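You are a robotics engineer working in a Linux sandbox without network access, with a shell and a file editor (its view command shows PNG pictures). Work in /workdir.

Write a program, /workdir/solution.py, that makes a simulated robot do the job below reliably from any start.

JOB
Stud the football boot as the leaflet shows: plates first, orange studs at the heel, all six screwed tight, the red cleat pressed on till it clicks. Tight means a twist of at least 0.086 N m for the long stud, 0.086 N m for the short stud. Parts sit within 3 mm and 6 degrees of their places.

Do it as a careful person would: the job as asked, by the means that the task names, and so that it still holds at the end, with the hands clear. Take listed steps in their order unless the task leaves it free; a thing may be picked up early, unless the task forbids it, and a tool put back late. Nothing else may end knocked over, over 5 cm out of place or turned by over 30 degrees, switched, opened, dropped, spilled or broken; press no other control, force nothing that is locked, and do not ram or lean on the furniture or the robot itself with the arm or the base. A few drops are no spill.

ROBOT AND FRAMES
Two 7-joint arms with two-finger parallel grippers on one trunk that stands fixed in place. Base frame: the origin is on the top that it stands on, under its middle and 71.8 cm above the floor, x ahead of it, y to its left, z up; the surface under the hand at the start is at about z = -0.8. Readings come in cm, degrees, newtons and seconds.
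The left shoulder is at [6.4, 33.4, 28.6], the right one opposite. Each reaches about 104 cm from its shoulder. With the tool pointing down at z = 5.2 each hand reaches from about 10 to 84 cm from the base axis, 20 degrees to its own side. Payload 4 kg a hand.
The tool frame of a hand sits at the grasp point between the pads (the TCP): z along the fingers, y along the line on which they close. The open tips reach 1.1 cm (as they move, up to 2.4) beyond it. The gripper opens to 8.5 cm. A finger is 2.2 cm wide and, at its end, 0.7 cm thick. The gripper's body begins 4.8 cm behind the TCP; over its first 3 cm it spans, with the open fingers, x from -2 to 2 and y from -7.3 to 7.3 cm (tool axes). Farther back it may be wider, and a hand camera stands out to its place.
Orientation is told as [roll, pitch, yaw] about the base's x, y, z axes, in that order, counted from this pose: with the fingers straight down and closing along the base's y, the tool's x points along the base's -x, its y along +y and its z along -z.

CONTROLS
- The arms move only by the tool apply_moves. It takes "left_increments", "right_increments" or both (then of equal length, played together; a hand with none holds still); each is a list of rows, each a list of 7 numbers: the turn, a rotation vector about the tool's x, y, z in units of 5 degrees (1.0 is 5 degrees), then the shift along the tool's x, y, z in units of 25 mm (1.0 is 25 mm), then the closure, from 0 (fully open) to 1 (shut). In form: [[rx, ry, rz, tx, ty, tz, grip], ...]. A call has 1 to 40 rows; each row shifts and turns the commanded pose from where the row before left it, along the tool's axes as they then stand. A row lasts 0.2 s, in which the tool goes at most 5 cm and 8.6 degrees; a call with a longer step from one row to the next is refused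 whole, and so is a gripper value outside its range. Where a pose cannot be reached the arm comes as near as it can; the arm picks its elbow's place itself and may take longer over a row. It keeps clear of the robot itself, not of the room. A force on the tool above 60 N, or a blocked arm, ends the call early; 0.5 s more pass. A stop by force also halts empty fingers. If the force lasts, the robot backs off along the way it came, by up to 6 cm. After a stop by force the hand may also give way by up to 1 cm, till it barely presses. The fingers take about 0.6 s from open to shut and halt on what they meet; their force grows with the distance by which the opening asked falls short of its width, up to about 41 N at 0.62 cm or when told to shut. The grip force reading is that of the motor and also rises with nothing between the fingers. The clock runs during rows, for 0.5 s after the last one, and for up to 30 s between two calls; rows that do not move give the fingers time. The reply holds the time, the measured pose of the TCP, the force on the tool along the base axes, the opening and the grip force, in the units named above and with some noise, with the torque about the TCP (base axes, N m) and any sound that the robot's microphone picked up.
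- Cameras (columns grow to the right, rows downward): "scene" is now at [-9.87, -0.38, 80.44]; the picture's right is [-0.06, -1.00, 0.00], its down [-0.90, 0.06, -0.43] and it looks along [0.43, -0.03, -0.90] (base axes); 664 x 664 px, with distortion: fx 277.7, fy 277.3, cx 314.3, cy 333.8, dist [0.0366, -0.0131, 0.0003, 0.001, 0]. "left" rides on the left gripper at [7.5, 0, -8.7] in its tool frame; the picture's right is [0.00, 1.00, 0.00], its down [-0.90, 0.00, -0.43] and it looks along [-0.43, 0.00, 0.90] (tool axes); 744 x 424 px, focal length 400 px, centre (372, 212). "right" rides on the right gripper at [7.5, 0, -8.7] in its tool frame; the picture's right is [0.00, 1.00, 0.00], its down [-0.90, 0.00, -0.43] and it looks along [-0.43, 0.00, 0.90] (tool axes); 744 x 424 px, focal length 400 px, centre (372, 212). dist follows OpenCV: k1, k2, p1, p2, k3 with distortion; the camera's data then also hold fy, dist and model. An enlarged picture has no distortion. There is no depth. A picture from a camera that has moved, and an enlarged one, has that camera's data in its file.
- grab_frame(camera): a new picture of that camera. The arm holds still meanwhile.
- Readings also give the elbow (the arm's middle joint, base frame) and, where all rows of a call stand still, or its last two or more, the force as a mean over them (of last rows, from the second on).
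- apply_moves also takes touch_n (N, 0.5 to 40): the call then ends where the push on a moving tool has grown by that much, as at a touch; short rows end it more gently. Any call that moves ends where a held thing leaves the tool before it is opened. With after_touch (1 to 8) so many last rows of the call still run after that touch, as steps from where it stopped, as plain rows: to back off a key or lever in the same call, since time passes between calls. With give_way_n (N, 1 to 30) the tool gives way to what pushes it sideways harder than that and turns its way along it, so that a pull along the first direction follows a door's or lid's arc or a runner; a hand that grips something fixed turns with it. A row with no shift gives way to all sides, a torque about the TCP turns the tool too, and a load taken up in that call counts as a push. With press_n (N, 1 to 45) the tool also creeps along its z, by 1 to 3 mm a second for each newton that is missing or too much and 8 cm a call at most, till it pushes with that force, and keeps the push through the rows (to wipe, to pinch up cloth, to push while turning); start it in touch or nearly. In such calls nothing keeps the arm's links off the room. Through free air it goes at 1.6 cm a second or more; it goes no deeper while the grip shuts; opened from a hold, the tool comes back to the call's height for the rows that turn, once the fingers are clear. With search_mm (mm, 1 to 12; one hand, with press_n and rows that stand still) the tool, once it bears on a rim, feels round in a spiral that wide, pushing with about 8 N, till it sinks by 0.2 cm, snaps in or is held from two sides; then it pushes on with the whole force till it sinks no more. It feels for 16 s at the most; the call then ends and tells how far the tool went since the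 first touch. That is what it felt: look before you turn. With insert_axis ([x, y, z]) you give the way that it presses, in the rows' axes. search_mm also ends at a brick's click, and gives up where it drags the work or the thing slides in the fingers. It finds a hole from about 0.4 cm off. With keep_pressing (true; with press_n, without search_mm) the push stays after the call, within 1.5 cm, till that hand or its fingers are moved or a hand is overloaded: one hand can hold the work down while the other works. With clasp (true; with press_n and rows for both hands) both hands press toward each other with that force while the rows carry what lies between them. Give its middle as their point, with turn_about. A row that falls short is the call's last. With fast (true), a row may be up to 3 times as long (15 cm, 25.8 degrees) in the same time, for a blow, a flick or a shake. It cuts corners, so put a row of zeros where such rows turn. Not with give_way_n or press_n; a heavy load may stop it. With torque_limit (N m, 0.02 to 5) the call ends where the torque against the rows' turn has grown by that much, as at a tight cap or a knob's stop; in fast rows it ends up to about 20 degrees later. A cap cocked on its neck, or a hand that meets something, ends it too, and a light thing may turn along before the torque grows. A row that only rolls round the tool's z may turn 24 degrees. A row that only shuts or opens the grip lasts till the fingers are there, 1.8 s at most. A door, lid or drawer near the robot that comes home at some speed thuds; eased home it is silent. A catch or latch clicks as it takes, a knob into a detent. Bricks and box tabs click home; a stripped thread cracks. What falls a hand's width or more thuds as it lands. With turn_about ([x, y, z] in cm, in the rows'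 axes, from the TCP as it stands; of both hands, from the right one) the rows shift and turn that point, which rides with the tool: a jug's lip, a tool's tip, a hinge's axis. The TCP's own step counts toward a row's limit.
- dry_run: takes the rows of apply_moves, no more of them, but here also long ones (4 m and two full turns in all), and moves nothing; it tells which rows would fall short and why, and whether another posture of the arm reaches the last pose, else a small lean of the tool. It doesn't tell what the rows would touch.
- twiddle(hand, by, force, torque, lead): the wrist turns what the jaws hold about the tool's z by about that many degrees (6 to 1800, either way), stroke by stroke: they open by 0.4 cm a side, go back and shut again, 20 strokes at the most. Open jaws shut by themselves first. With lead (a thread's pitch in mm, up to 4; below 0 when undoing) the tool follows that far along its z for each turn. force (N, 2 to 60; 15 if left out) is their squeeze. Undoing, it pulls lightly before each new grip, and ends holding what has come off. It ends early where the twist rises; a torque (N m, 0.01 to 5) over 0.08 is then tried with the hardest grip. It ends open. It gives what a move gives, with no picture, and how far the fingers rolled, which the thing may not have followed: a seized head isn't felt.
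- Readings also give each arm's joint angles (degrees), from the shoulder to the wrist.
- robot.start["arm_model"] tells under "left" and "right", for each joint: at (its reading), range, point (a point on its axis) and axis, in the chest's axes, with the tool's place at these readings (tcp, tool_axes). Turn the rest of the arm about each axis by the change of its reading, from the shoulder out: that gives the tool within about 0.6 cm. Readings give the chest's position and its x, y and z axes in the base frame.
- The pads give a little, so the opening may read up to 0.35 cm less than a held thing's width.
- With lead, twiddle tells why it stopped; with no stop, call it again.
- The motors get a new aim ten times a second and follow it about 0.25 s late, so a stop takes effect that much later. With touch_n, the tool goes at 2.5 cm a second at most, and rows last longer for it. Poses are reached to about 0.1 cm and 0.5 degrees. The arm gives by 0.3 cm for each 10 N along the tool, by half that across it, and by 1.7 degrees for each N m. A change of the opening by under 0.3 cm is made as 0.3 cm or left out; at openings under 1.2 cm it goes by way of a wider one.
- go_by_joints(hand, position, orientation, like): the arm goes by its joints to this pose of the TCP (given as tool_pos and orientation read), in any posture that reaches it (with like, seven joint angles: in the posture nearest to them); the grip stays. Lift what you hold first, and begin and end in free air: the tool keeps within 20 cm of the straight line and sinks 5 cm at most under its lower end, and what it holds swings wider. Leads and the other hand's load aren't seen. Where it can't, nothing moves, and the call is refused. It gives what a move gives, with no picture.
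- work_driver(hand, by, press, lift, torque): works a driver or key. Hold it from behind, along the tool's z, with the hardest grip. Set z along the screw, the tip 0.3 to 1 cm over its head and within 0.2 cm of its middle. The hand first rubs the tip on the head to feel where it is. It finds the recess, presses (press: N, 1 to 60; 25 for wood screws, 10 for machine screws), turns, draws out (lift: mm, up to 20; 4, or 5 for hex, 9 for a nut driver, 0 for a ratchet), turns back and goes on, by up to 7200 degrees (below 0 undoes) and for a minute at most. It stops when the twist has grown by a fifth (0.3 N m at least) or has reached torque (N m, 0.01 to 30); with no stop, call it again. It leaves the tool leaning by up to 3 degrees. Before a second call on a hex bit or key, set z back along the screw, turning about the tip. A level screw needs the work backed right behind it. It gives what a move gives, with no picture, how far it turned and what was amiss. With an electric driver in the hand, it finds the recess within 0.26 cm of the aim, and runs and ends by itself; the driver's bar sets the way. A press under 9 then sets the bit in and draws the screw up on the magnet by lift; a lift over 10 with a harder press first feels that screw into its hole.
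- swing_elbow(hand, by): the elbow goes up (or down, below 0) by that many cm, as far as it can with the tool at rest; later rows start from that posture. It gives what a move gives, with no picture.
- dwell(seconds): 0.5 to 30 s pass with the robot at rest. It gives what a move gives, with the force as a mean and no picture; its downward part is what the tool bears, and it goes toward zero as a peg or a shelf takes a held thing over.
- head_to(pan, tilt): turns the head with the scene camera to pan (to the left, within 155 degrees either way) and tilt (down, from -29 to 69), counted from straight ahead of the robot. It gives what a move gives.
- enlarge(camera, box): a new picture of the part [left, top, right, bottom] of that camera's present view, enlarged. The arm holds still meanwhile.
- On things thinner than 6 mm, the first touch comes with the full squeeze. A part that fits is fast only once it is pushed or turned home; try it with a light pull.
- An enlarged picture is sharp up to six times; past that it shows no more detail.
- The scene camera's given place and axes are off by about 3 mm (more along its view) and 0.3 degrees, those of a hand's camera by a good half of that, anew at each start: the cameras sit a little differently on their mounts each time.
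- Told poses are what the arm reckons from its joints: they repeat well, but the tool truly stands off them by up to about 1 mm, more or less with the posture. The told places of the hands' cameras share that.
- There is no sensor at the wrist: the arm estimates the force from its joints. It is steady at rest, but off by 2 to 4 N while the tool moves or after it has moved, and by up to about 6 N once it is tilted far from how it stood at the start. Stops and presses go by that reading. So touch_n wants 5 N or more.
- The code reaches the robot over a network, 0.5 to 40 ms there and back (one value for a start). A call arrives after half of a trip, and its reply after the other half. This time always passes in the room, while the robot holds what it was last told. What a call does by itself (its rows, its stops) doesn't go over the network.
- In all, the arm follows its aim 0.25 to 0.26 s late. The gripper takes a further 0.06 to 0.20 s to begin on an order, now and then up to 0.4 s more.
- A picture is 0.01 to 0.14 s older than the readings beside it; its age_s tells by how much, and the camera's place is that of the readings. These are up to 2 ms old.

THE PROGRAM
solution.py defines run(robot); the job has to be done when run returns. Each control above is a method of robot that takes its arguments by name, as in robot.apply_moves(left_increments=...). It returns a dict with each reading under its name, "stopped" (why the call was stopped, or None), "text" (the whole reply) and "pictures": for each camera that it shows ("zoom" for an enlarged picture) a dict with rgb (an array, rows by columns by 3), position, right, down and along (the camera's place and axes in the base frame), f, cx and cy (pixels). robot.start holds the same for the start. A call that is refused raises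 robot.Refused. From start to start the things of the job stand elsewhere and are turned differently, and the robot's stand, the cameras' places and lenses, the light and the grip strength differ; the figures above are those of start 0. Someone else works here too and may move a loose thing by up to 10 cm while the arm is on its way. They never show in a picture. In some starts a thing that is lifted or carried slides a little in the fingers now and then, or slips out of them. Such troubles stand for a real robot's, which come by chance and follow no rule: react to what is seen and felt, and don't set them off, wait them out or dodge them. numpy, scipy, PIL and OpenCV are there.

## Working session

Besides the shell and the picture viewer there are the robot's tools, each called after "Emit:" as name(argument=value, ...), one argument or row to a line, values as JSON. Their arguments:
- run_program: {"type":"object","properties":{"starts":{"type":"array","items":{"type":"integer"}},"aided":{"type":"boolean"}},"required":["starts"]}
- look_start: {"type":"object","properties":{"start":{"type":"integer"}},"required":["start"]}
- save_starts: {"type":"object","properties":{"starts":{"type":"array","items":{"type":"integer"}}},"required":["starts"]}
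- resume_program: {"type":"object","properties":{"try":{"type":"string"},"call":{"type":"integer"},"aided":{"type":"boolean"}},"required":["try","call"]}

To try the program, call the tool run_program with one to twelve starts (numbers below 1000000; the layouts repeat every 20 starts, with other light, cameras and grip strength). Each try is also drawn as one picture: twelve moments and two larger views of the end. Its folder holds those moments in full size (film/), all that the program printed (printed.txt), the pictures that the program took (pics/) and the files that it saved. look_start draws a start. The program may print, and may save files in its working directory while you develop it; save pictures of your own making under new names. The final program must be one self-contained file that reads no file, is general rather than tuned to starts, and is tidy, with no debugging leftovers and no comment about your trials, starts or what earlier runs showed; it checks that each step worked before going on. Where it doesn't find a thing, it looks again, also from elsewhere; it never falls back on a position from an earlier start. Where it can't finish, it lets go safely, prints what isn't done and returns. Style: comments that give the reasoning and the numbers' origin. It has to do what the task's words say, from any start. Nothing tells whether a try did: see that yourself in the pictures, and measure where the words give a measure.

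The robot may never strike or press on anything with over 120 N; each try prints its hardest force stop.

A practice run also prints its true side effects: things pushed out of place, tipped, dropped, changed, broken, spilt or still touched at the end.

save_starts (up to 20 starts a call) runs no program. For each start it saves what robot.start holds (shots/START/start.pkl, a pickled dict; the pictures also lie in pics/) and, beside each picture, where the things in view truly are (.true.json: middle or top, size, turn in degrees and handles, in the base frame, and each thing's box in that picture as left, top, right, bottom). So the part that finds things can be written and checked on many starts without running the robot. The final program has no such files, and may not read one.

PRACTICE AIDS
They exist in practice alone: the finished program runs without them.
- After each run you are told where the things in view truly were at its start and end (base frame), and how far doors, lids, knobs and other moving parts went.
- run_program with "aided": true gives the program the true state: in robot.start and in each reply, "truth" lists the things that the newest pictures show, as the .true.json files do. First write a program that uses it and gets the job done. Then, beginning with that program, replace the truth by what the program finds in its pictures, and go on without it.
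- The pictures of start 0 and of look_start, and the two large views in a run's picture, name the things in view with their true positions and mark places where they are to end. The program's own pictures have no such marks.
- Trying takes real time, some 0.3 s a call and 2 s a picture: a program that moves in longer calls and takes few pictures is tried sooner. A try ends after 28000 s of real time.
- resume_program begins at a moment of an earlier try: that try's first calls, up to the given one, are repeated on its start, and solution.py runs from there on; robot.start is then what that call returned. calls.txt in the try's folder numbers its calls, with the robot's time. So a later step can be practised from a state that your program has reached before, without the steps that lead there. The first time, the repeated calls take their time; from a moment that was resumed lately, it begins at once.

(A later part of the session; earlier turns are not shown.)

```bash
cd /workdir && cat src/d_things.py src/e_parts.py src/f_scene.py
```

```text
# ---------------------------------------------------------------- the things, measured in cm

def slab(outline, bottom, top):
    """Corners of a flat solid from the (x, half width) pairs of its outline."""
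    return np.array([[x, side * y, z] for x, y in outline for side in (-1, 1) for z in (bottom, top)])


def placed(solids, R, t):
    return [solid @ R.T + t for solid in solids]


# The boot's frame has its origin on the sole at the cleat's peg, and x toward the toe.
SOLE_HEIGHT = 14.93
SEAT = 0.12     # plates and cleat sit this much above the bare sole
POST_HEIGHT = 1.1
PEG_HEIGHT = 0.6
PLATE_THICKNESS = 0.3
PITCH = 0.08    # of the studs' M5 thread
THREAD = 0.5    # a stud slips over its post till it is this far above the plate; the rest is thread
BEAD = 0.15     # the cleat slips over its peg till it is this far above the sole; the rest needs a push
RIB_HEIGHT = 1.1
SOLE = Shape([
    slab([(-10.54, 1.19), (-9.84, 2.48), (-9.4, 2.73), (-7.3, 3.07), (-1.72, 2.48), (0, 1)], -0.05, 0),
    slab([(-3, 1), (-1.72, 2.48), (3.13, 3.88), (6.15, 3.86), (11.1, 3.06), (12.72, 1.27)], -0.05, 0),
    slab([(-11.2, 0.5), (-10.5, 1.9), (-9, 2.8), (-6, 3), (0, 2.95)], -1.1, -0.5),
    slab([(-1, 2.8), (5, 4.35), (8, 4.55), (10.5, 4.1), (12.5, 2.8), (13.7, 0.9)], -1.1, -0.5),
], spacing=0.4)
POST = lathe([(0.25, 0), (0.25, POST_HEIGHT - 0.1), (0.15, POST_HEIGHT)], 16)
PEG = lathe([(0.4, PEG_HEIGHT - 0.14), (0.4, PEG_HEIGHT - 0.09), (0.3, PEG_HEIGHT)], 16)
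# Under the sole: the upper, the stand's column and its base.
BOOT_BODY = [np.vstack([slab([(-11.2, 1.5), (-9, 3), (5, 4.5), (10.5, 4.3), (13.7, 1.8)], -3.5, -0.1),
                        slab([(-10, 2.5), (0, 2.5)], -9, -8)]),
             box([-8.8, -3.2], [-2.8, 2.8], [-SOLE_HEIGHT, -8]),
             box([-9, 11], [-6, 6], [-SOLE_HEIGHT, 1.2 - SOLE_HEIGHT])]
# An A3 sheet that leans back by 29 degrees; the origin is the middle of its foot.
LEAFLET = Shape([[[x, y, z] for x, z in ((0, 0), (14.8, 26.4), (14.9, 26.3)) for y in (-21, 21)]],
                spacing=1.0)
LEAFLET_PRINT = np.array([[x, y, z] for x, z in ((1.1, 2), (14.8, 26.4)) for y in (-21, 21)])
LEAFLET_BODY = np.vstack([LEAFLET.corners, box([19.3], [-21, 21], [0])])
BLOCK_HEIGHT = 1.2      # the plates lie ready on blocks on their board
STUD_BOARD = Shape([box([-10, 10], [-9.5, 9.5], [0, 0.8])], spacing=0.6)
PLATE_BOARD = Shape([box([-10, 10], [-7.5, 7.5], [0, 0.8])], spacing=0.6)


# Spun by `spin` from closing along a part's y, the jaws find it `width` wide between the heights in `band`.
Grip = collections.namedtuple("Grip", "spin width band")


class Kind:
    """A sort of part. Its frame has the origin under its middle.

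    colour picks its pixels, see View.coloured; the limits lie halfway between the parts'
    colours and those of wood and table.
    """

    # A stud falls over from about 45 degrees; let go within 30, it comes to stand. It can also lie.
    rights_itself, rests = 30, (0, 90, -90)

    def __init__(self, name, colour, shape, *grips):
        self.name, self.colour, self.shape, self.grips = name, colour, shape, grips
        self.height = shape.corners[:, 2].max()
        self.radius = np.linalg.norm(shape.corners[:, :2], axis=1).max()


class Plate(Kind):
    """A plate with holes at y = +-half and a rib between them; it belongs at x on the sole."""

    rights_itself, rests = 70, (0,)

    def __init__(self, name, colour, x, half):
        self.x, self.half = x, half
        solids = [box([-1.3, 1.3], [-half - 1, half + 1], [0, PLATE_THICKNESS]),
                  box([-1.3, 1.3], [-0.37, 0.37], [PLATE_THICKNESS, RIB_HEIGHT])]
        holes = [(np.array([0, y, PLATE_THICKNESS]), 0.33, 1) for y in (-half, half)]
        super().__init__(name, colour, Shape(solids, holes),
                         Grip(0, 0.8, (PLATE_THICKNESS, RIB_HEIGHT)), Grip(90, 2.6, (0, RIB_HEIGHT)))


class Stud(Kind):
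    """A coloured hexagon with rounded corners under a bare metal cone."""

    def __init__(self, name, colour, collar, height):
        ring = [min(0.9, 0.83 / np.cos(np.radians(wrap(a, 60)))) * level(a)
                for corner in range(30, 360, 60) for a in (corner - 8, corner, corner + 8)]
        solids = [np.vstack([ring, ring + collar * UP]), lathe([(0.8, collar), (0.53, height)])]
        shape = Shape(solids, [(np.zeros(3), 0.3, -1)], spacing=0.1)
        super().__init__(name, colour, shape, Grip(0, 1.7, (0, collar)))


GREEN = Plate("green plate", lambda u, v, grey: (u < -0.22) & (v > 0) & (v < -1.1 * u), 10.0, 2.1)
BLUE = Plate("blue plate", lambda u, v, grey: (u < -0.1) & (v < -0.15), 4.4, 2.7)
BLACK = Plate("black plate", lambda u, v, grey: (abs(u) < 0.09) & (abs(v) < 0.13) & (grey < 135), -7.6, 1.95)
CLEAT = Kind("red cleat", lambda u, v, grey: (u > np.minimum(0.6, 0.95 - grey / 250)) & (v > -0.03) & (v < 0.7 * u - 0.05),
             Shape([lathe([(1.1, 0), (1.1, 0.85), (0.55, 1.6)], 32)], [(np.zeros(3), 0.42, -1)]),
             Grip(0, 2.2, (0, 0.85)))
LONG = Stud("long stud", lambda u, v, grey: (v > 0.5) & (u > 0.2 + 0.14 * v) & (u < 0.45 + 0.3 * v), 1.2, 2.0)
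SHORT = Stud("short stud", lambda u, v, grey: (v > 0.38 + u) & (u > 0) & (u < 0.17 + 0.15 * v), 0.84, 1.5)


# ---------------------------------------------------------------- finding parts in pictures

class Part:
    """A part of some kind with its axes R and its origin t."""

    def __init__(self, kind, R, t):
        self.kind, self.R, self.t = kind, R, t
        self.middle = t + R[:, 2] * kind.height / 2
        self.tilt = float(np.degrees(np.arccos(np.clip(R[2, 2], -1, 1))))
        self.solids = placed(kind.shape.solids, R, t)

    def moved(self, R, t):
        return Part(self.kind, R @ self.R, R @ self.t + t)

    def turned(self, rotation):
        """The part turned about its middle by a rotation in its own axes."""
        R = self.R @ rotation
        return Part(self.kind, R, self.middle - R[:, 2] * self.kind.height / 2)

    def shifted(self, by):
        return Part(self.kind, self.R, self.t + by)

    def mask(self, view):
        """Where the view should show the part's colour."""
        mask = np.zeros_like(view.free)
        if not isinstance(self.kind, Stud):
            return view.paint(mask, self.solids) & view.free
        view.paint(mask, self.solids[:1])
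        if (view.eye - self.middle) @ self.R[:, 2] > 0:
            view.paint(mask, self.solids[1:], 0)
        return mask & view.free


def centroid(mask):
    moments = cv2.moments(mask, True)
    return np.array([moments["m10"], moments["m01"]]) / max(moments["m00"], 1)


def overlap(a, b):
    return cv2.countNonZero(a & b) / max(cv2.countNonZero(a | b), 1)


def patches(view, kind, z):
    """Masks of the patches of the kind's colour that, lying at height z, are about its size.

    The clearest comes first. A standing stud shows only a thin ring of colour, which may fall
    into pieces, so a patch is a disc with much more of the colour than the ring around it.
    """
    mask = view.coloured(kind.colour)
    radius = 1.3 * kind.radius * view.scale(view.on_level(np.array(mask.shape[::-1]) / 2, z))
    away = np.hypot(*np.mgrid[-int(2 * radius):int(2 * radius) + 1, -int(2 * radius):int(2 * radius) + 1]) / radius
    kernel = np.where(away < 1, 1 - 0.3 * away ** 2, -1.0 * (away < 2)) / (np.pi * radius ** 2)
    worth = cv2.filter2D(mask.astype(np.float32), -1, kernel, borderType=cv2.BORDER_CONSTANT)
    while worth.max() > 0.03:
        peak = cv2.minMaxLoc(worth)[3]
        cv2.circle(worth, peak, int(1.5 * radius), 0, -1)
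        yield mask & cv2.circle(np.zeros_like(mask), peak, int(radius), 1, -1)


def fit_part(views, guess, spread, reaches, axes=np.eye(3)):
    """Fit a part to the views. spread: three shifts along axes, three turns about its own axes.

    Gives the part and the least share of its edges that a view bears out.
    """
    def pose(x):
        R = guess.R @ turn_by([x[3], x[4], 0]) @ turn_by(x[5] * UP)
        return R, guess.middle + axes @ x[:3] - R[:, 2] * guess.kind.height / 2

    def locate(x, view):
        R, t = pose(x)
        return view.R.T @ R, view.R.T @ (t - view.eye)

    # A hexagon repeats after 60 degrees, so one of two starts is within 15 degrees of it.
    fits = [fit_edges([(view, guess.kind.shape, locate) for view in views], [0] * 5 + [spin], spread, reaches)
            for spin in ((0, 30) if isinstance(guess.kind, Stud) else (0,))]
    x, shares = max(fits, key=lambda fit: np.nan_to_num(fit[1]).sum())
    return Part(guess.kind, *pose(x)), np.nan_to_num(shares).min()


def fit_held(view, guess, tool):
    """Fit a part that is held between the fingers.

    One picture tells the direction to the part well but its distance poorly. So the part is taken
    to be at the height at which it was gripped, unless that puts it over 1.6 mm aside;
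    then it has slid down in the fingers, or been pushed up.
    """
    axes = turn(UP, heading_of(tool[:, 0]))

    def fitted(slide):
        shifts = [0.02, 0.03, 0.2] if slide else [0.08, 0.03, 0.01]
        spread = shifts + [FIXED, FIXED, 20 if isinstance(guess.kind, Stud) else FIXED]
        part, share = fit_part([view], guess.shifted(slide * UP), spread, [0.2, 0.12, 0.07, 0.07], axes)
        doubt = (slide != 0) + ((part.t - guess.t) @ axes[:, 0] / 0.16) ** 2
        return part, share, share + 0.5 * overlap(part.mask(view), seen) - 0.15 * doubt

    seen = view.coloured(guess.kind.colour) & view.paint(np.zeros_like(view.free), guess.solids, 1, view.scale(guess.t))
    return max(map(fitted, (0, 0.3, -0.3, -0.6, -0.9)), key=lambda fit: fit[2])[:2]


def colour_share(view, part):
    """How much of what should have the part's colour does have it."""
    mask = part.mask(view)
    return cv2.countNonZero(mask & view.coloured(part.kind.colour)) / max(cv2.countNonZero(mask), 1)


def stray_edges(view, part):
    """Length (cm) of the clear edges on the part's coloured faces that its shape does not explain."""
    R, t = view.R.T @ part.R, view.R.T @ (part.t - view.eye)
    scale, shape = view.scale(part.t), part.kind.shape
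    rest = part.mask(view)
    for pixel in view.pixels(shape.points[shape.edges(-R.T @ t)] @ R.T + t):
        cv2.circle(rest, np.round(pixel).astype(int).tolist(), int(0.16 * scale), 0, -1)
    return cv2.countNonZero(cv2.Canny(view.smooth.astype(np.uint8), 35, 70) & rest) / scale


def plate_places(view, kind, places):
    """Those of the places around which the view mostly shows the plate's colour."""
    size = int(1.8 * view.scale(places.mean(0)))
    share = cv2.blur(view.coloured(kind.colour).astype(np.float32), (size, size))
    pixels = view.project(places)
    return places[view.shows(pixels) & (view.sample(share, pixels) > 0.5)]


def measure_plate(views, kind, near):
    """The plate near that point as two views show it, or None."""
    found = []
    for view in views:
        places = plate_places(view, kind, grid(near, 3.5, 0.15))
        if len(places) == 0:
            return None
        found.append(search_edges(view, kind.shape, places, range(-180, 0, 4), 0.15))
    t = meeting_point(views, [view.project(x[:3]) for view, x in zip(views, found)])
    part, _ = fit_part(views, Part(kind, turn(UP, found[0][3]), t), [1, 1, 1, 10, 10, 10], [0.4, 0.3, 0.2, 0.1])
    return finish(views, part)


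def measure_round(views, kind, near):
    """The stud or cleat near that point as two views show it, however it lies, or None."""
    masks = [min(patches(view, kind, near[2]), default=None,
                 key=lambda mask: np.linalg.norm(centroid(mask) - view.project(near))) for view in views]
    if any(mask is None for mask in masks):
        return None
    seen = [centroid(mask) for mask in masks]
    standing = Part(kind, np.eye(3), meeting_point(views, seen) - UP * kind.height / 2)
    guesses = []
    for tilt in range(0, 181, 15):
        for heading in np.linspace(0, 360, int(20 * np.sin(np.radians(tilt))) + 1, endpoint=False):
            part = standing.turned(turn(level(heading), tilt))
            pixels = [view.project(part.middle) + at - centroid(part.mask(view)) for view, at in zip(views, seen)]
            guesses.append(part.shifted(meeting_point(views, pixels) - part.middle))

    def match(part):
        return np.mean([overlap(part.mask(view), mask) for view, mask in zip(views, masks)])

    # The outlines alone leave some poses in doubt: fit standing, upside down and the best others.
    chosen = [guesses[0], guesses[-1]]
    for part in sorted(guesses, key=match, reverse=True):
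        if len(chosen) < 7 and all(part.R[:, 2] @ other.R[:, 2] < 0.9 for other in chosen):
            chosen.append(part)
    def fitted(part):
        return fit_part(views, part, [0.5, 0.5, 0.5, 15, 15, 30], [0.25, 0.2, 0.15, 0.1, 0.07])

    def worth(fit):
        part, share = fit
        return share + match(part) - 0.05 * sum(stray_edges(view, part) for view in views) + 0.1 * (part.tilt < 8)

    # Turned over about its collar, a part keeps most of its outline: try the best two that way as well.
    fits = sorted(map(fitted, chosen), key=worth)
    fits += [fitted(part.turned(FINGERS_DOWN).shifted(part.R[:, 2] * (kind.grips[0].band[1] - kind.height)))
             for part, _ in fits[-2:]]
    note(sorted([(round(worth((p, s)), 2), round(p.tilt)) for p, s in fits])[::-1][:4])  #DEV
    return finish(views, max(fits, key=worth)[0])


def finish(views, part):
    """Fit finely, taking a nearly upright part to stand flat. None if the views show something else."""
    lean = 5.0
    if part.tilt < 8:
        part, lean = part.turned(part.R.T @ turn(UP, heading_of(part.R[:, 0]))), FIXED
    part, share = fit_part(views, part, [0.3, 0.3, 0.3, lean, lean, 20], [0.15, 0.1, 0.07, 0.07])
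    note(part.kind.name, part.middle, part.tilt, share, min(colour_share(view, part) for view in views))  #DEV
    return part if share > 0.2 and min(colour_share(view, part) for view in views) > 0.3 else None


# ---------------------------------------------------------------- the table and what is on it

WORK_MIDDLE, WORK_SPAN = np.array([32.0, 0, 0]), (24, 50)   # what the hands can reach, either way
ARCH = np.array([-3.8, 0, 0])   # a stretch of the sole that stays bare


class Site:
    """The place of one part in the boot's frame. filled: the part is there; done: it is also fast."""

    def __init__(self, name, kind, at, plate=None):
        self.name, self.kind, self.at, self.plate = name, kind, np.array(at, float), plate
        self.filled = self.clicked = self.done = False
        self.turned = 0.0

    @property
    def to_go(self):
        """How far a stud should still be above its seat, by the degrees that it has been turned."""
        return max(THREAD - self.turned * PITCH / 360, 0) if self.plate else 0

    @property
    def part(self):
        return Part(self.kind, np.eye(3), self.at + self.to_go * UP)


def leaflet_sites():
    """The leaflet's steps in its order: the plates, the cleat, the long studs, the short ones."""
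    sites = [Site(plate.name, plate, (plate.x, 0, SEAT)) for plate in (GREEN, BLUE, BLACK)]
    sites.append(Site(CLEAT.name, CLEAT, (0, 0, SEAT)))
    for stud, plate in ((LONG, BLACK), (SHORT, BLUE), (SHORT, GREEN)):
        sites += [Site(f"{which} {stud.name} on the {plate.name}", stud,
                       (plate.x, side * plate.half, SEAT + PLATE_THICKNESS), plate)
                  for which, side in (("first", -1), ("second", 1))]
    return sites


class Scene:
    """Where the boot, the leaflet, the two boards and the loose parts were last seen."""

    def __init__(self, robot):
        self.robot, self.sites = robot, leaflet_sites()
        self.table = -0.5       # near the robot's own stand, until a finger has felt the sole
        self.places = {}        # shape: x, y, z, heading
        self.loose = []         # (kind, spot) of the patches of colour that may be parts
        self.false = []         # (kind, spot) of those that were something else when seen from near
        self.mount, self.white, self.head, self.views = np.zeros(6), None, None, []

    @property
    def boot(self):
        return self.places[SOLE]

    def pose(self, shape):
        return turn(UP, self.places[shape][3]), self.places[shape][:3]

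    def on_boot(self, points):
        R, t = self.pose(SOLE)
        return points @ R.T + t

    def fitted(self):
        return [site.part for site in self.sites if site.filled]

    def pins(self):
        """As much of the posts and the peg as is still bare."""
        pins = [PEG] + [POST + [site.at[0], site.at[1], 0] for site in self.sites if site.plate]
        for part in self.fitted():
            if isinstance(part.kind, Plate):
                foot = [-np.inf, -np.inf, SEAT + PLATE_THICKNESS]
                pins = [np.maximum(pin, foot) if abs(pin[0, 0] - part.t[0]) < 1 else pin for pin in pins]
            else:
                pins = [pin for pin in pins if np.linalg.norm(pin[0] - part.t) > 1.5]
        return pins

    def set_sole(self, z):
        change = z - SOLE_HEIGHT - self.table
        self.table += change
        self.places = {shape: x + [0, 0, change, 0] for shape, x in self.places.items()}

    def white_in(self, view):
        """The colour in which the view shows the white sole."""
        pixels = view.project(self.on_boot(box(np.arange(-5, 3.0), [-1, 1], [0])))
        return np.median(view.sample(view.smooth, pixels), axis=0)

    def turn_head(self, pan, tilt):
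        self.robot.head_to(pan=pan, tilt=tilt)
        self.head = View(self.robot.grab_frame(camera="scene")["pictures"]["scene"])

    def look(self, at, across):
        middle, half = self.head.project(at), across / 2 * self.head.scale(at)
        middle = np.clip(middle, half, len(self.head.free) - half)
        window = np.round(np.r_[middle - half, middle + half]).astype(int).tolist()
        picture = self.robot.enlarge(camera="scene", box=window)["pictures"]["zoom"]
        return View(picture, self.mount, np.ones(3) if self.white is None else self.white)

    def find(self, view, shape, headings, step=0.7):
        """Look for a large thing where it last was, then everywhere. Tells whether it was found."""
        z = self.table + (SOLE_HEIGHT if shape is SOLE else 0)
        searches = [(grid(at_height(WORK_MIDDLE, z), WORK_SPAN, step), headings)]
        if shape in self.places:
            last = self.places[shape]
            searches.insert(0, (grid(last, 2 * step, step), last[3] + np.array([-3, 0, 3])))
        best, most = None, 0
        for places, angles in searches:
            x, share = locate_upright(view, shape, places, angles, step)
            if share > most:
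                best, most = x, share
            # The sole's outline is modelled more roughly than the straight edges of the others.
            if most > (0.5 if shape is SOLE else 0.68):
                break
        note("find", len(shape.points), best, most)  #DEV
        if most > 0.4:
            self.places[shape] = best
        return most > 0.4

    def survey(self):
        """Look over the table with the head; the arms must be out of the way."""
        large = {SOLE: range(0, 360, 4), LEAFLET: range(-60, 61, 2),
                 STUD_BOARD: range(0, 180, 3), PLATE_BOARD: range(0, 180, 3)}
        for pan, tilt in ((0, 62), (-20, 52), (20, 68)):
            if pan or self.head is None:
                self.turn_head(pan, tilt)
            view = self.look(WORK_MIDDLE + [4, 0, 0], 118)
            for shape in list(large):
                if self.find(view, shape, large[shape]):
                    del large[shape]
                    view.paint(view.free, placed(shape.solids, *self.pose(shape)), 0, 2)
            if not large:
                break
        if SOLE in large:
            raise Trouble("the boot is not to be seen")
        if self.white is None:
            self.white = self.white_in(view)
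        self.views = [self.look(WORK_MIDDLE + [0, y, 0], 58) for y in (-23, 23)]
        self.loose = []
        for view in self.views:
            self.spot_parts(view)

    def spot_parts(self, view):
        """Add what may be loose parts. The leaflet's drawings, the blue boot and fitted parts are none."""
        boot = self.pose(SOLE)
        covered = view.paint(np.zeros_like(view.free), placed(BOOT_BODY[:1], *boot))
        if LEAFLET in self.places:
            view.paint(covered, placed([LEAFLET_PRINT], *self.pose(LEAFLET)))
        view.paint(covered, placed(SOLE.solids, *boot), 0)
        for part in self.fitted():
            view.paint(covered, placed(part.solids, *boot), 1, 0.5 * view.scale(boot[1]))
        view.free &= 1 - covered
        for kind in dict.fromkeys(site.kind for site in self.sites if not site.filled):
            pixels = [centroid(mask) for mask in patches(view, kind, self.table)]
            if kind is BLACK:
                pixels = self.dark_plates(view)
            for spot in (spot for pixel in pixels for spot in self.spots_at(view, pixel, kind)):
                known = [at for other, at in self.loose + self.false if other is kind]
                if (np.abs(spot - WORK_MIDDLE)[:2] < np.add(WORK_SPAN, 8)).all() \
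                        and all(np.linalg.norm(spot - at) > 1.5 * kind.radius for at in known):
                    self.loose.append((kind, spot))

    def dark_plates(self, view):
        """The table's glare has the black plate's colour too, so that one is told by its outline."""
        rows, columns = view.free.shape
        middle = view.on_level([columns / 2, rows / 2], self.table + 1.5)
        places = plate_places(view, BLACK, grid(middle, 30, 0.25))
        for kind, spot in self.false:
            if kind is BLACK:
                places = places[np.linalg.norm(places - view.on_level(view.project(spot), middle[2]), axis=1) > 4]
        if len(places) == 0:
            return []
        return [view.project(search_edges(view, BLACK.shape, places, range(0, 180, 6), 0.25)[:3] + 0.4 * UP)]

    def spots_at(self, view, pixel, kind):
        """Where a part seen at that pixel may have its middle: on the sole, on a board or on the table."""
        for shape in (SOLE, STUD_BOARD, PLATE_BOARD):
            if shape in self.places:
                R, t = self.pose(shape)
                top = shape.corners[:, 2].max()
                lift = BLOCK_HEIGHT if shape is PLATE_BOARD and isinstance(kind, Plate) else 0.5 * (shape is SOLE)
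                spot = view.on_level(pixel, t[2] + top + lift + 0.5)
                outside = distance(shape.planes, at_height((spot - t) @ R, top)[None])[0]
                if outside < (0.8 if shape is SOLE else 0.01):
                    yield spot
                if outside < 0.01:
                    return
        yield view.on_level(pixel, self.table + 0.7)

    def likely_spots(self, kind):
        """The spots that may be parts of that kind, those nearest to their board first."""
        home = self.places.get(PLATE_BOARD if isinstance(kind, Plate) else STUD_BOARD, self.boot)[:3]
        return sorted((spot for other, spot in self.loose if other is kind),
                      key=lambda spot: np.linalg.norm(spot - home))

    def single_out(self, spot, part):
        """Take a measured part off the list of things in the way.

        The head's camera is off by some millimetres, but by the same for the part as for its
        surroundings: shifting those along tells how much room there truly is beside it.
        """
        self.loose = [(kind, at) for kind, at in self.loose
                      if at is not spot and np.linalg.norm((at - part.middle)[:2]) > part.kind.radius + 0.3]
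        view = max(self.views, key=lambda view: cv2.countNonZero(part.mask(view)))
        seen = view.coloured(part.kind.colour) & view.paint(np.zeros_like(view.free), part.solids, 1, view.scale(spot))
        expected = part.mask(view)
        if part.kind is BLACK or not 0.4 < cv2.countNonZero(seen) / (cv2.countNonZero(expected) + 1) < 1.6:
            return
        shift = view.on_level(centroid(expected), part.middle[2]) - view.on_level(centroid(seen), part.middle[2])
        note("head shift", shift)  #DEV
        self.places = {shape: x if shape is SOLE else x + np.r_[shift, 0] for shape, x in self.places.items()}
        self.loose = [(kind, at + shift) for kind, at in self.loose]

    def pin_boot(self, view, sole):
        """Fix the boot's place from near, given the sole's height. Tells whether that worked.

        The fitted parts have some play and the sole's edge is rounded, so the bare posts have the last word.
        """
        self.set_sole(sole)
        pins, last = self.pins(), self.boot
        parts = [solid for site in self.sites if site.done for solid in site.part.solids]
        whole = Shape(SOLE.solids[:2] + pins + parts, spacing=0.15)
        x = search_edges(view, whole, grid(last, 1.5, 0.15), last[3] + np.arange(-4, 5), 0.15)
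        x, (share,) = fit_edges([(view, whole, upright)], x, [0.3, 0.3, FIXED, 1], [0.2, 0.15, 0.1, 0.08])
        rough = x  #DEV
        if pins:
            x, _ = fit_edges([(view, Shape(pins, spacing=0.08), upright)], x, [0.04, 0.04, FIXED, 0.1], [0.08, 0.06])
        note("pin", x, x - last, x - rough, share)  #DEV
        if share > 0.4:
            self.places[SOLE] = x
        return share > 0.4

    def obstacles(self):
        return Obstacles(self)
```

```bash
cd /workdir && cat src/g_plan.py src/x_log.py && cat st.py && cat build.sh && cat sub.py
```

```text
# ---------------------------------------------------------------- planning grasps

# The head's pole with its foot, and the feet of the arms.
ROBOT_BODY = [box([-8, 8], [-5, 5], [0, 16]), box([-14, 3], [-4, 4], [0, 90])] \
    + [lathe([(6.5, 0), (6.5, 36)], 8) + [6.4, y, 0] for y in (-33.4, 33.4)]
FOREARM = 7.0   # its radius, with some room


class Obstacles:
    """What a hand has to keep clear of. It may come close to the floors, on which the parts lie."""

    def __init__(self, scene):
        self.table = scene.table
        boards = [placed([shape.solids[0] * [1.01, 1.01, 1]], *scene.pose(shape))[0]
                  for shape in (STUD_BOARD, PLATE_BOARD) if shape in scene.places]
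        boot = placed(BOOT_BODY + [solid for part in scene.fitted() for solid in part.solids]
                      + [bounds(pin) for pin in scene.pins()], *scene.pose(SOLE))
        things = [bounds(solid) if len(solid) > 40 else solid for solid in boot]
        if LEAFLET in scene.places:
            things += placed([LEAFLET_BODY], *scene.pose(LEAFLET))
        parts = [lathe([(kind.radius + 0.2, -0.5), (kind.radius + 0.2, kind.height - 0.3)], 8) + spot
                 for kind, spot in scene.loose]
        self.floors, self.large, parts = ([planes_of(solid) for solid in solids]
                                          for solids in (boards, things + ROBOT_BODY, parts))
        self.things = self.large + parts

    def room(self, p, R, opening, lifts=(0,)):
        """The hand's least distance from the floors and from the things, at the pose and above it."""
        points = hand_points(opening) @ R.T + p
        floor = min([points[:, 2].min() - self.table] + [distance([planes], points).min() for planes in self.floors])
        room = np.inf
        for lift in lifts:
            if min(floor + 0.1, room) > 0:
                room = min(room, distance(self.things, points + lift * UP).min())
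        return floor, room

    def posture(self, hand, p, R):
        """The posture for a pose, if the arm can come straight down to it with its forearm clear."""
        q = hand.chain.posture(p, R)
        if hand.chain.lifted(q, p, R, CRUISE) is None:
            return None
        joints = hand.chain.forward(q)[2]
        return q if distance(self.things, np.linspace(joints[3], joints[5], 10)).min() > FOREARM else None

    def in_sight(self, spot, eye):
        line = spot + np.outer(np.arange(3, 30, 0.5), unit(eye - spot))
        return distance(self.large, line).min() > 1.2


def bounds(solid):
    return box(*zip(solid.min(0), solid.max(0)))


WAY_DOWN = (0, 2, 4, 7, 10, 14, 19)     # heights at which a hand's way down to a pose is checked
# Leaning so that the camera goes low, the hand meets the table at 47 degrees; the other way at 69.
LEAN_LIMITS = (-40, 60)


class Hold:
    """A way to hold a part: the tool's pose in its frame, before any spin about the part's axis.

    The fingers lean by `lean` about the closing line, and the band that they press lies `offset`
    beside the pads' middle. In a direct hold, which puts the part on the boot, their tips end
    0.1 cm above the band's foot. In any other they reach `depth` past its middle, and the part is
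    set down first, turned to `rest`: 0 for standing, or +-90 for lying where the hand cannot
    lean far enough to stand it up.
    """

    def __init__(self, kind, grip, lean, offset, depth=None):
        self.grip, self.lean, self.direct = grip, lean, depth is None
        self.R = turn(UP, grip.spin) @ leaning(lean)
        self.t = np.mean(grip.band) * UP + self.R @ [offset, 0, (depth or 0) - TIP]
        fingers = np.vstack(placed(finger_solids(grip.width), self.R, self.t))
        if self.direct:
            self.t[2] += grip.band[0] + 0.1 - fingers[:, 2].min()
            self.worth = 20 - abs(lean) / 10 - grip.spin / 90
            return
        band = box(np.linspace(-0.33, 0.33, 5), [0], np.linspace(*grip.band, 9)) @ turn(UP, -grip.spin)
        x, _, z = ((band - self.t) @ self.R).T
        # The pads' faces end 0.08 cm short of the tips, in corners rounded by 0.32; 0.07 are left for errors.
        inside = np.hypot(np.maximum(abs(x) - 0.78, 0), np.maximum(z - TIP + 0.4, 0)) < 0.25
        covered = inside.mean() * np.ptp(grip.band)
        self.worth = -np.inf
        for rest in kind.rests if covered > 0.25 else ():
            set_lean = np.clip(wrap(lean - rest), *LEAN_LIMITS)
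            tipping = abs(wrap(lean - rest - set_lean)) / kind.rights_itself
            up = (leaning(set_lean) @ self.R.T)[2]
            drop = max((kind.shape.corners @ up).min() - (fingers @ up).min() + 0.04, 0)
            worth = ((0 if rest else 8) + 8 * min(covered, 0.55) - 5 * tipping - 5 * drop
                     - abs(set_lean) / 60 - abs(offset))
            if tipping <= 1 and drop < 0.45 and worth > self.worth:
                self.worth, self.rest, self.set_lean, self.drop = worth, rest, set_lean, drop


@functools.lru_cache(maxsize=None)
def holds_of(kind):
    """The usable holds, best first. A leaning pad holds with its lower corner."""
    holds = [Hold(kind, grip, lean, np.clip(lean / 40, -0.5, 0.5))
             for grip in kind.grips for lean in range(-30, 31, 10)]
    holds += [Hold(kind, grip, lean, offset, depth) for grip in kind.grips for lean in range(-180, 180, 10)
              for offset in (0, -0.4, 0.4, -0.7, 0.7) for depth in (0.65, 0.45, 0.3, 0.15)]
    return sorted((hold for hold in holds if hold.worth > -np.inf), key=lambda hold: -hold.worth)


class Grasp:
    """A hold on a part as it lies, spun about the part's axis, with the jaws `play` wider than the part.

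    release is the tool's pose for putting the part down again, at first where it lay.
    """

    def __init__(self, part, hold, spin, play):
        self.part, self.hold, self.hand = part, hold, None
        self.width, self.opening = hold.grip.width, hold.grip.width + play
        frame = part.R
        if not isinstance(part.kind, Plate):
            # Count the spin from a level closing line, which meets a lying stud's flats squarely.
            y = unit(np.cross(UP, frame[:, 2])) if 1 < part.tilt < 179 else frame[:, 1]
            frame = np.c_[np.cross(y, frame[:, 2]), y, frame[:, 2]]
        self.frame = frame @ turn(UP, spin)
        self.release = self.p, self.R = part.t + self.frame @ hold.t, self.frame @ hold.R


def plan_grasp(obstacles, part, hands, liking=lambda hand, grasp: 0):
    """The best grasp that one of the hands (the first preferred) can get at, or None."""
    best, most = None, -np.inf
    spins = (0, 180) if isinstance(part.kind, Plate) else range(0, 360, 15)
    postures = {}
    for hold in holds_of(part.kind):
        if hold.worth <= most:
            break
        for spin, play in itertools.product(spins, (1.0, 0.55)):
            grasp = Grasp(part, hold, spin, play)
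            lean = np.degrees(np.arccos(np.clip(-grasp.R[2, 2], -1, 1)))
            worth = hold.worth - lean / 60 - 2 * abs(grasp.R[2, 1]) - 3 * (1 - play)
            if lean > 62 or abs(grasp.R[2, 1]) > 0.6 or worth <= most:
                continue
            floor, room = obstacles.room(grasp.p, grasp.R, grasp.opening, WAY_DOWN)
            if floor < (-0.1 if hold.direct and part.tilt < 1 else 0) or room < 0.1:
                continue
            worth -= 15 * max(0.08 - floor, 0) + max(2 - room, 0) + 8 * max(0.5 - room, 0)
            # The farther hand has to work close by the other arm.
            for hand, mark in zip(hands, (0, 6)):
                if worth - mark <= most:
                    continue
                key = hand.name, hold.grip, hold.lean, spin
                if key not in postures:
                    postures[key] = obstacles.posture(hand, grasp.p, grasp.R)
                if postures[key] is not None:
                    total = worth - mark - strain(hand, postures[key]) + liking(hand, grasp)
                    if total > most:
                        best, most, grasp.hand, grasp.worth = grasp, total, hand, total
    return best


def strain(hand, q):
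    """A mark against postures near the joints' limits, or with the elbow or wrist turned aside."""
    return max(12 - hand.chain.slack(q), 0) / 4 + abs(q[2]) / 30 + abs(q[4]) / 150 + abs(q[6]) / 400


def plan_set_down(scene, obstacles, grasp, hands):
    """The tool's pose that sets the held part down where it can be taken better, or None.

    The places on offer are the stud board and, as second choice, the bare table along the boot.
    """
    hand, hold, kind = grasp.hand, grasp.hold, grasp.part.kind
    spots = scene.on_boot(box([-6, -2, 2, 6], [-13, 13], [-SOLE_HEIGHT]))
    if STUD_BOARD in scene.places:
        spots = np.vstack([spots, *placed([grid(STUD_BOARD.corners.max(0) * UP, 6, 3)], *scene.pose(STUD_BOARD))])
    space = np.minimum(distance(obstacles.things, spots + UP), 6)
    options = []
    for spot, free in zip(spots, space):
        for heading in range(0, 360, 20) if free > kind.radius + 1.2 else ():
            R = turn(UP, heading) @ leaning(hold.set_lean)
            part = Part(kind, R @ hold.R.T, np.zeros(3))
            lowest = min(np.vstack(part.solids), key=lambda corner: corner[2])
            p = spot + part.R @ hold.t - at_height(part.middle, lowest[2] - hold.drop)
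            floor, room = obstacles.room(p, R, grasp.width + 1.5, WAY_DOWN)
            q = obstacles.posture(hand, p, R) if floor > -0.05 and room > 0.7 else None
            if q is not None:
                resting = Part(kind, turn(UP, heading) @ leaning(hold.lean - hold.rest) @ hold.R.T, np.zeros(3))
                resting = resting.shifted(spot - at_height(resting.middle, np.vstack(resting.solids)[:, 2].min()))
                worth = min(room, 3) + min(free, 4) / 2 - strain(hand, q) + 3 * (spot[2] - scene.table)
                options.append((worth, p, R, resting))
    best, most = None, -np.inf
    options.sort(key=lambda option: -option[0])
    for worth, p, R, resting in options[:30:5] if hold.rest else options[:3]:
        then = plan_grasp(obstacles, resting, sorted(hands, key=lambda hand: hand.reach(resting.t)))
        if then and worth + then.worth > most:
            best, most = (p, R), worth + then.worth
    return best


import pickle, time, traceback
np.set_printoptions(precision=2,suppress=True,linewidth=250)
LOG=[]; TAG=['']; NOTES=[]; CALLS=[]; NOW=[0,0]
def note(*a):
    NOTES.append('%d %.0fs '%tuple(NOW)+' '.join(str(round(float(x),2)) if isinstance(x,(float,np.floating)) else ' '.join(str(x).replace('np.float64','').replace('array','').split()) for x in a))
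class Spy:
    """Records pictures with poses for offline work."""
    def __init__(s,robot): s._r=robot; s.start=robot.start; s.Refused=robot.Refused; s.last=robot.start; s.truth=robot.start.get('truth'); s.n=0
    def near(s,p):
        if not s.truth: return ''
        t=min(s.truth,key=lambda t:np.linalg.norm(t['centre']-p)); return '%s %s y%s t%s'%(t['name'][:5],t['centre'],t.get('yaw'),t.get('tilt'))
    def __getattr__(s,name):
        f=getattr(s._r,name)
        def g(**kw):
            try: r=f(**kw)
            except s.Refused as e:
                note('REFUSED',name,e); raise
            s.n+=1
            if r.get('truth'): s.truth=r['truth']
            if name in('grab_frame','enlarge'):
                pic=dict(list(r['pictures'].values())[0]); pic['rgb']=cv2.imencode('.png',np.asarray(pic['rgb']))[1]
                LOG.append(dict(tag=TAG[0],n=s.n,cam=kw['camera'],pic=pic,truth=r.get('truth'),read={k:v for k,v in s.last.items() if k.startswith(('left','right','clock'))}))
                CALLS.append('%d %s %s %s'%(s.n,name,kw['camera'],TAG[0]))
            else:
                s.last=r; h=kw.get('hand') or ('left' if 'left_increments' in kw else 'right')
                extra=[l[:330] for l in r['text'].split('\n') if not l.startswith(('left_','right_','chest','head','clock')) and 'joints allow' not in l]
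                extra=['touch' if "as much as was asked" in l else l for l in extra if 'stops so far' not in l]
                CALLS.append(' '.join(map(str,[s.n,r['clock'],name[:5],h[0],len(kw.get(h+'_increments',[])),{k:v for k,v in kw.items() if k.endswith(('_n','_mm'))} or '',r[h+'_tool_pos'],r[h+'_orientation'],'F',r[h+'_force'],'T',r[h+'_wrist_torque'][2],'g',r[h+'_finger_gap'],r[h+'_gripper_force'],'q',np.round(r[h+'_joint angles']).astype(int).tolist(),s.near(np.array(r[h+'_tool_pos'])-[0,0,2]),extra or ''])).replace(', ',','))
                if [e for e in extra if e!='touch']: NOW[0]=s.n; note('TEXT',extra)
            NOW[:]=s.n,s.last['clock']
            return r
        return g
_run=run
STATES={}; STATE=None
SH=[SOLE,LEAFLET,STUD_BOARD,PLATE_BOARD]
def save_state(J):
    sc=J.scene
    STATES[J.robot.n]=pickle.dumps(dict(n=J.robot.n,hands=[{k:getattr(h,k) for k in('mount','white','aim_p','aim_R','opening','sole')} for h in J.hands],
      scene={k:getattr(sc,k) for k in('table','mount','white')},places={SH.index(k):v for k,v in sc.places.items()},
      sites=[{k:getattr(s,k) for k in('filled','clicked','done','turned')} for s in sc.sites]))
_prep=Job.prepare
def prep(J):
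    if not STATE: return _prep(J)
    import base64
    d=pickle.loads(base64.b64decode(STATE)); J.robot.n=d['n']
    for h,v in zip(J.hands,d['hands']): vars(h).update(v)
    for h,v in zip(J.scene.sites,d['sites']): vars(h).update(v)
    vars(J.scene).update(d['scene']); J.scene.places={SH[k]:v for k,v in d['places'].items()}
Job.prepare=prep
def saving(f):
    def g(J,*a):
        save_state(J); note('STATE',f.__name__); return f(J,*a)
    return g
Job.fit=saving(Job.fit); Job.is_on=saving(Job.is_on)
def run(robot):
    robot=Spy(robot); t0=time.time()
    try: _run(robot)
    except Exception: print('\n'.join(l for l in traceback.format_exc().split('\n') if '^^' not in l)[-450:])
    st={k:v for k,v in robot.start.items() if k!='pictures'}
    pickle.dump(dict(start=st,log=LOG),open('log.pkl','wb'))
    pickle.dump(STATES,open('states.pkl','wb'))
    open('notes.txt','w').write('\n'.join(NOTES)+'\n'); open('trace.txt','w').write('\n'.join(CALLS)+'\n')
    print('clock',robot.last['clock'],'real',round(time.time()-t0),'cpu',round(time.process_time()))
import sys,pickle,base64
s=pickle.loads(pickle.load(open(sys.argv[1]+'/states.pkl','rb'))[int(sys.argv[2])])
if '019_' in sys.argv[1]:
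    C=pickle.load(open('cal2.pkl','rb')); k=int(sys.argv[1].split('start')[1])
    s['scene']['table']+=0.12
    for i in (1,2,3): s['places'][i][2]+=0.12
    for h,c in zip(s['hands'],('right','left')): h['mount']=C[k,c][1][4:]
print("STATE=%r"%base64.b64encode(pickle.dumps(s)))
#!/bin/bash
# build.sh dev [extra python]  |  build.sh final
cd /workdir
if [ "$1" = final ]; then cat src/[a-w]_*.py | grep -v '#DEV$' > solution.py
else (cat src/[a-w]_*.py src/x_log.py; echo "STOP=-1; SKIP=()"; echo "$2") > solution.py; fi
python -c "exec(open('solution.py').read())" && wc -l solution.py
def sub(f,a,b):
    import glob
    f=glob.glob('/workdir/src/'+f+'_*.py')[0] if len(f)==1 else f
    s=open(f).read(); assert s.count(a)==1,(f,a,s.count(a)); open(f,'w').write(s.replace(a,b))
def cut(f,a,z,b):
    """replace from a up to (not including) z"""
    import glob
    f=glob.glob('/workdir/src/'+f+'_*.py')[0]
    s=open(f).read(); i=s.index(a); j=s.index(z,i+1) if z else len(s); open(f,'w').write(s[:i]+b+s[j:])
```

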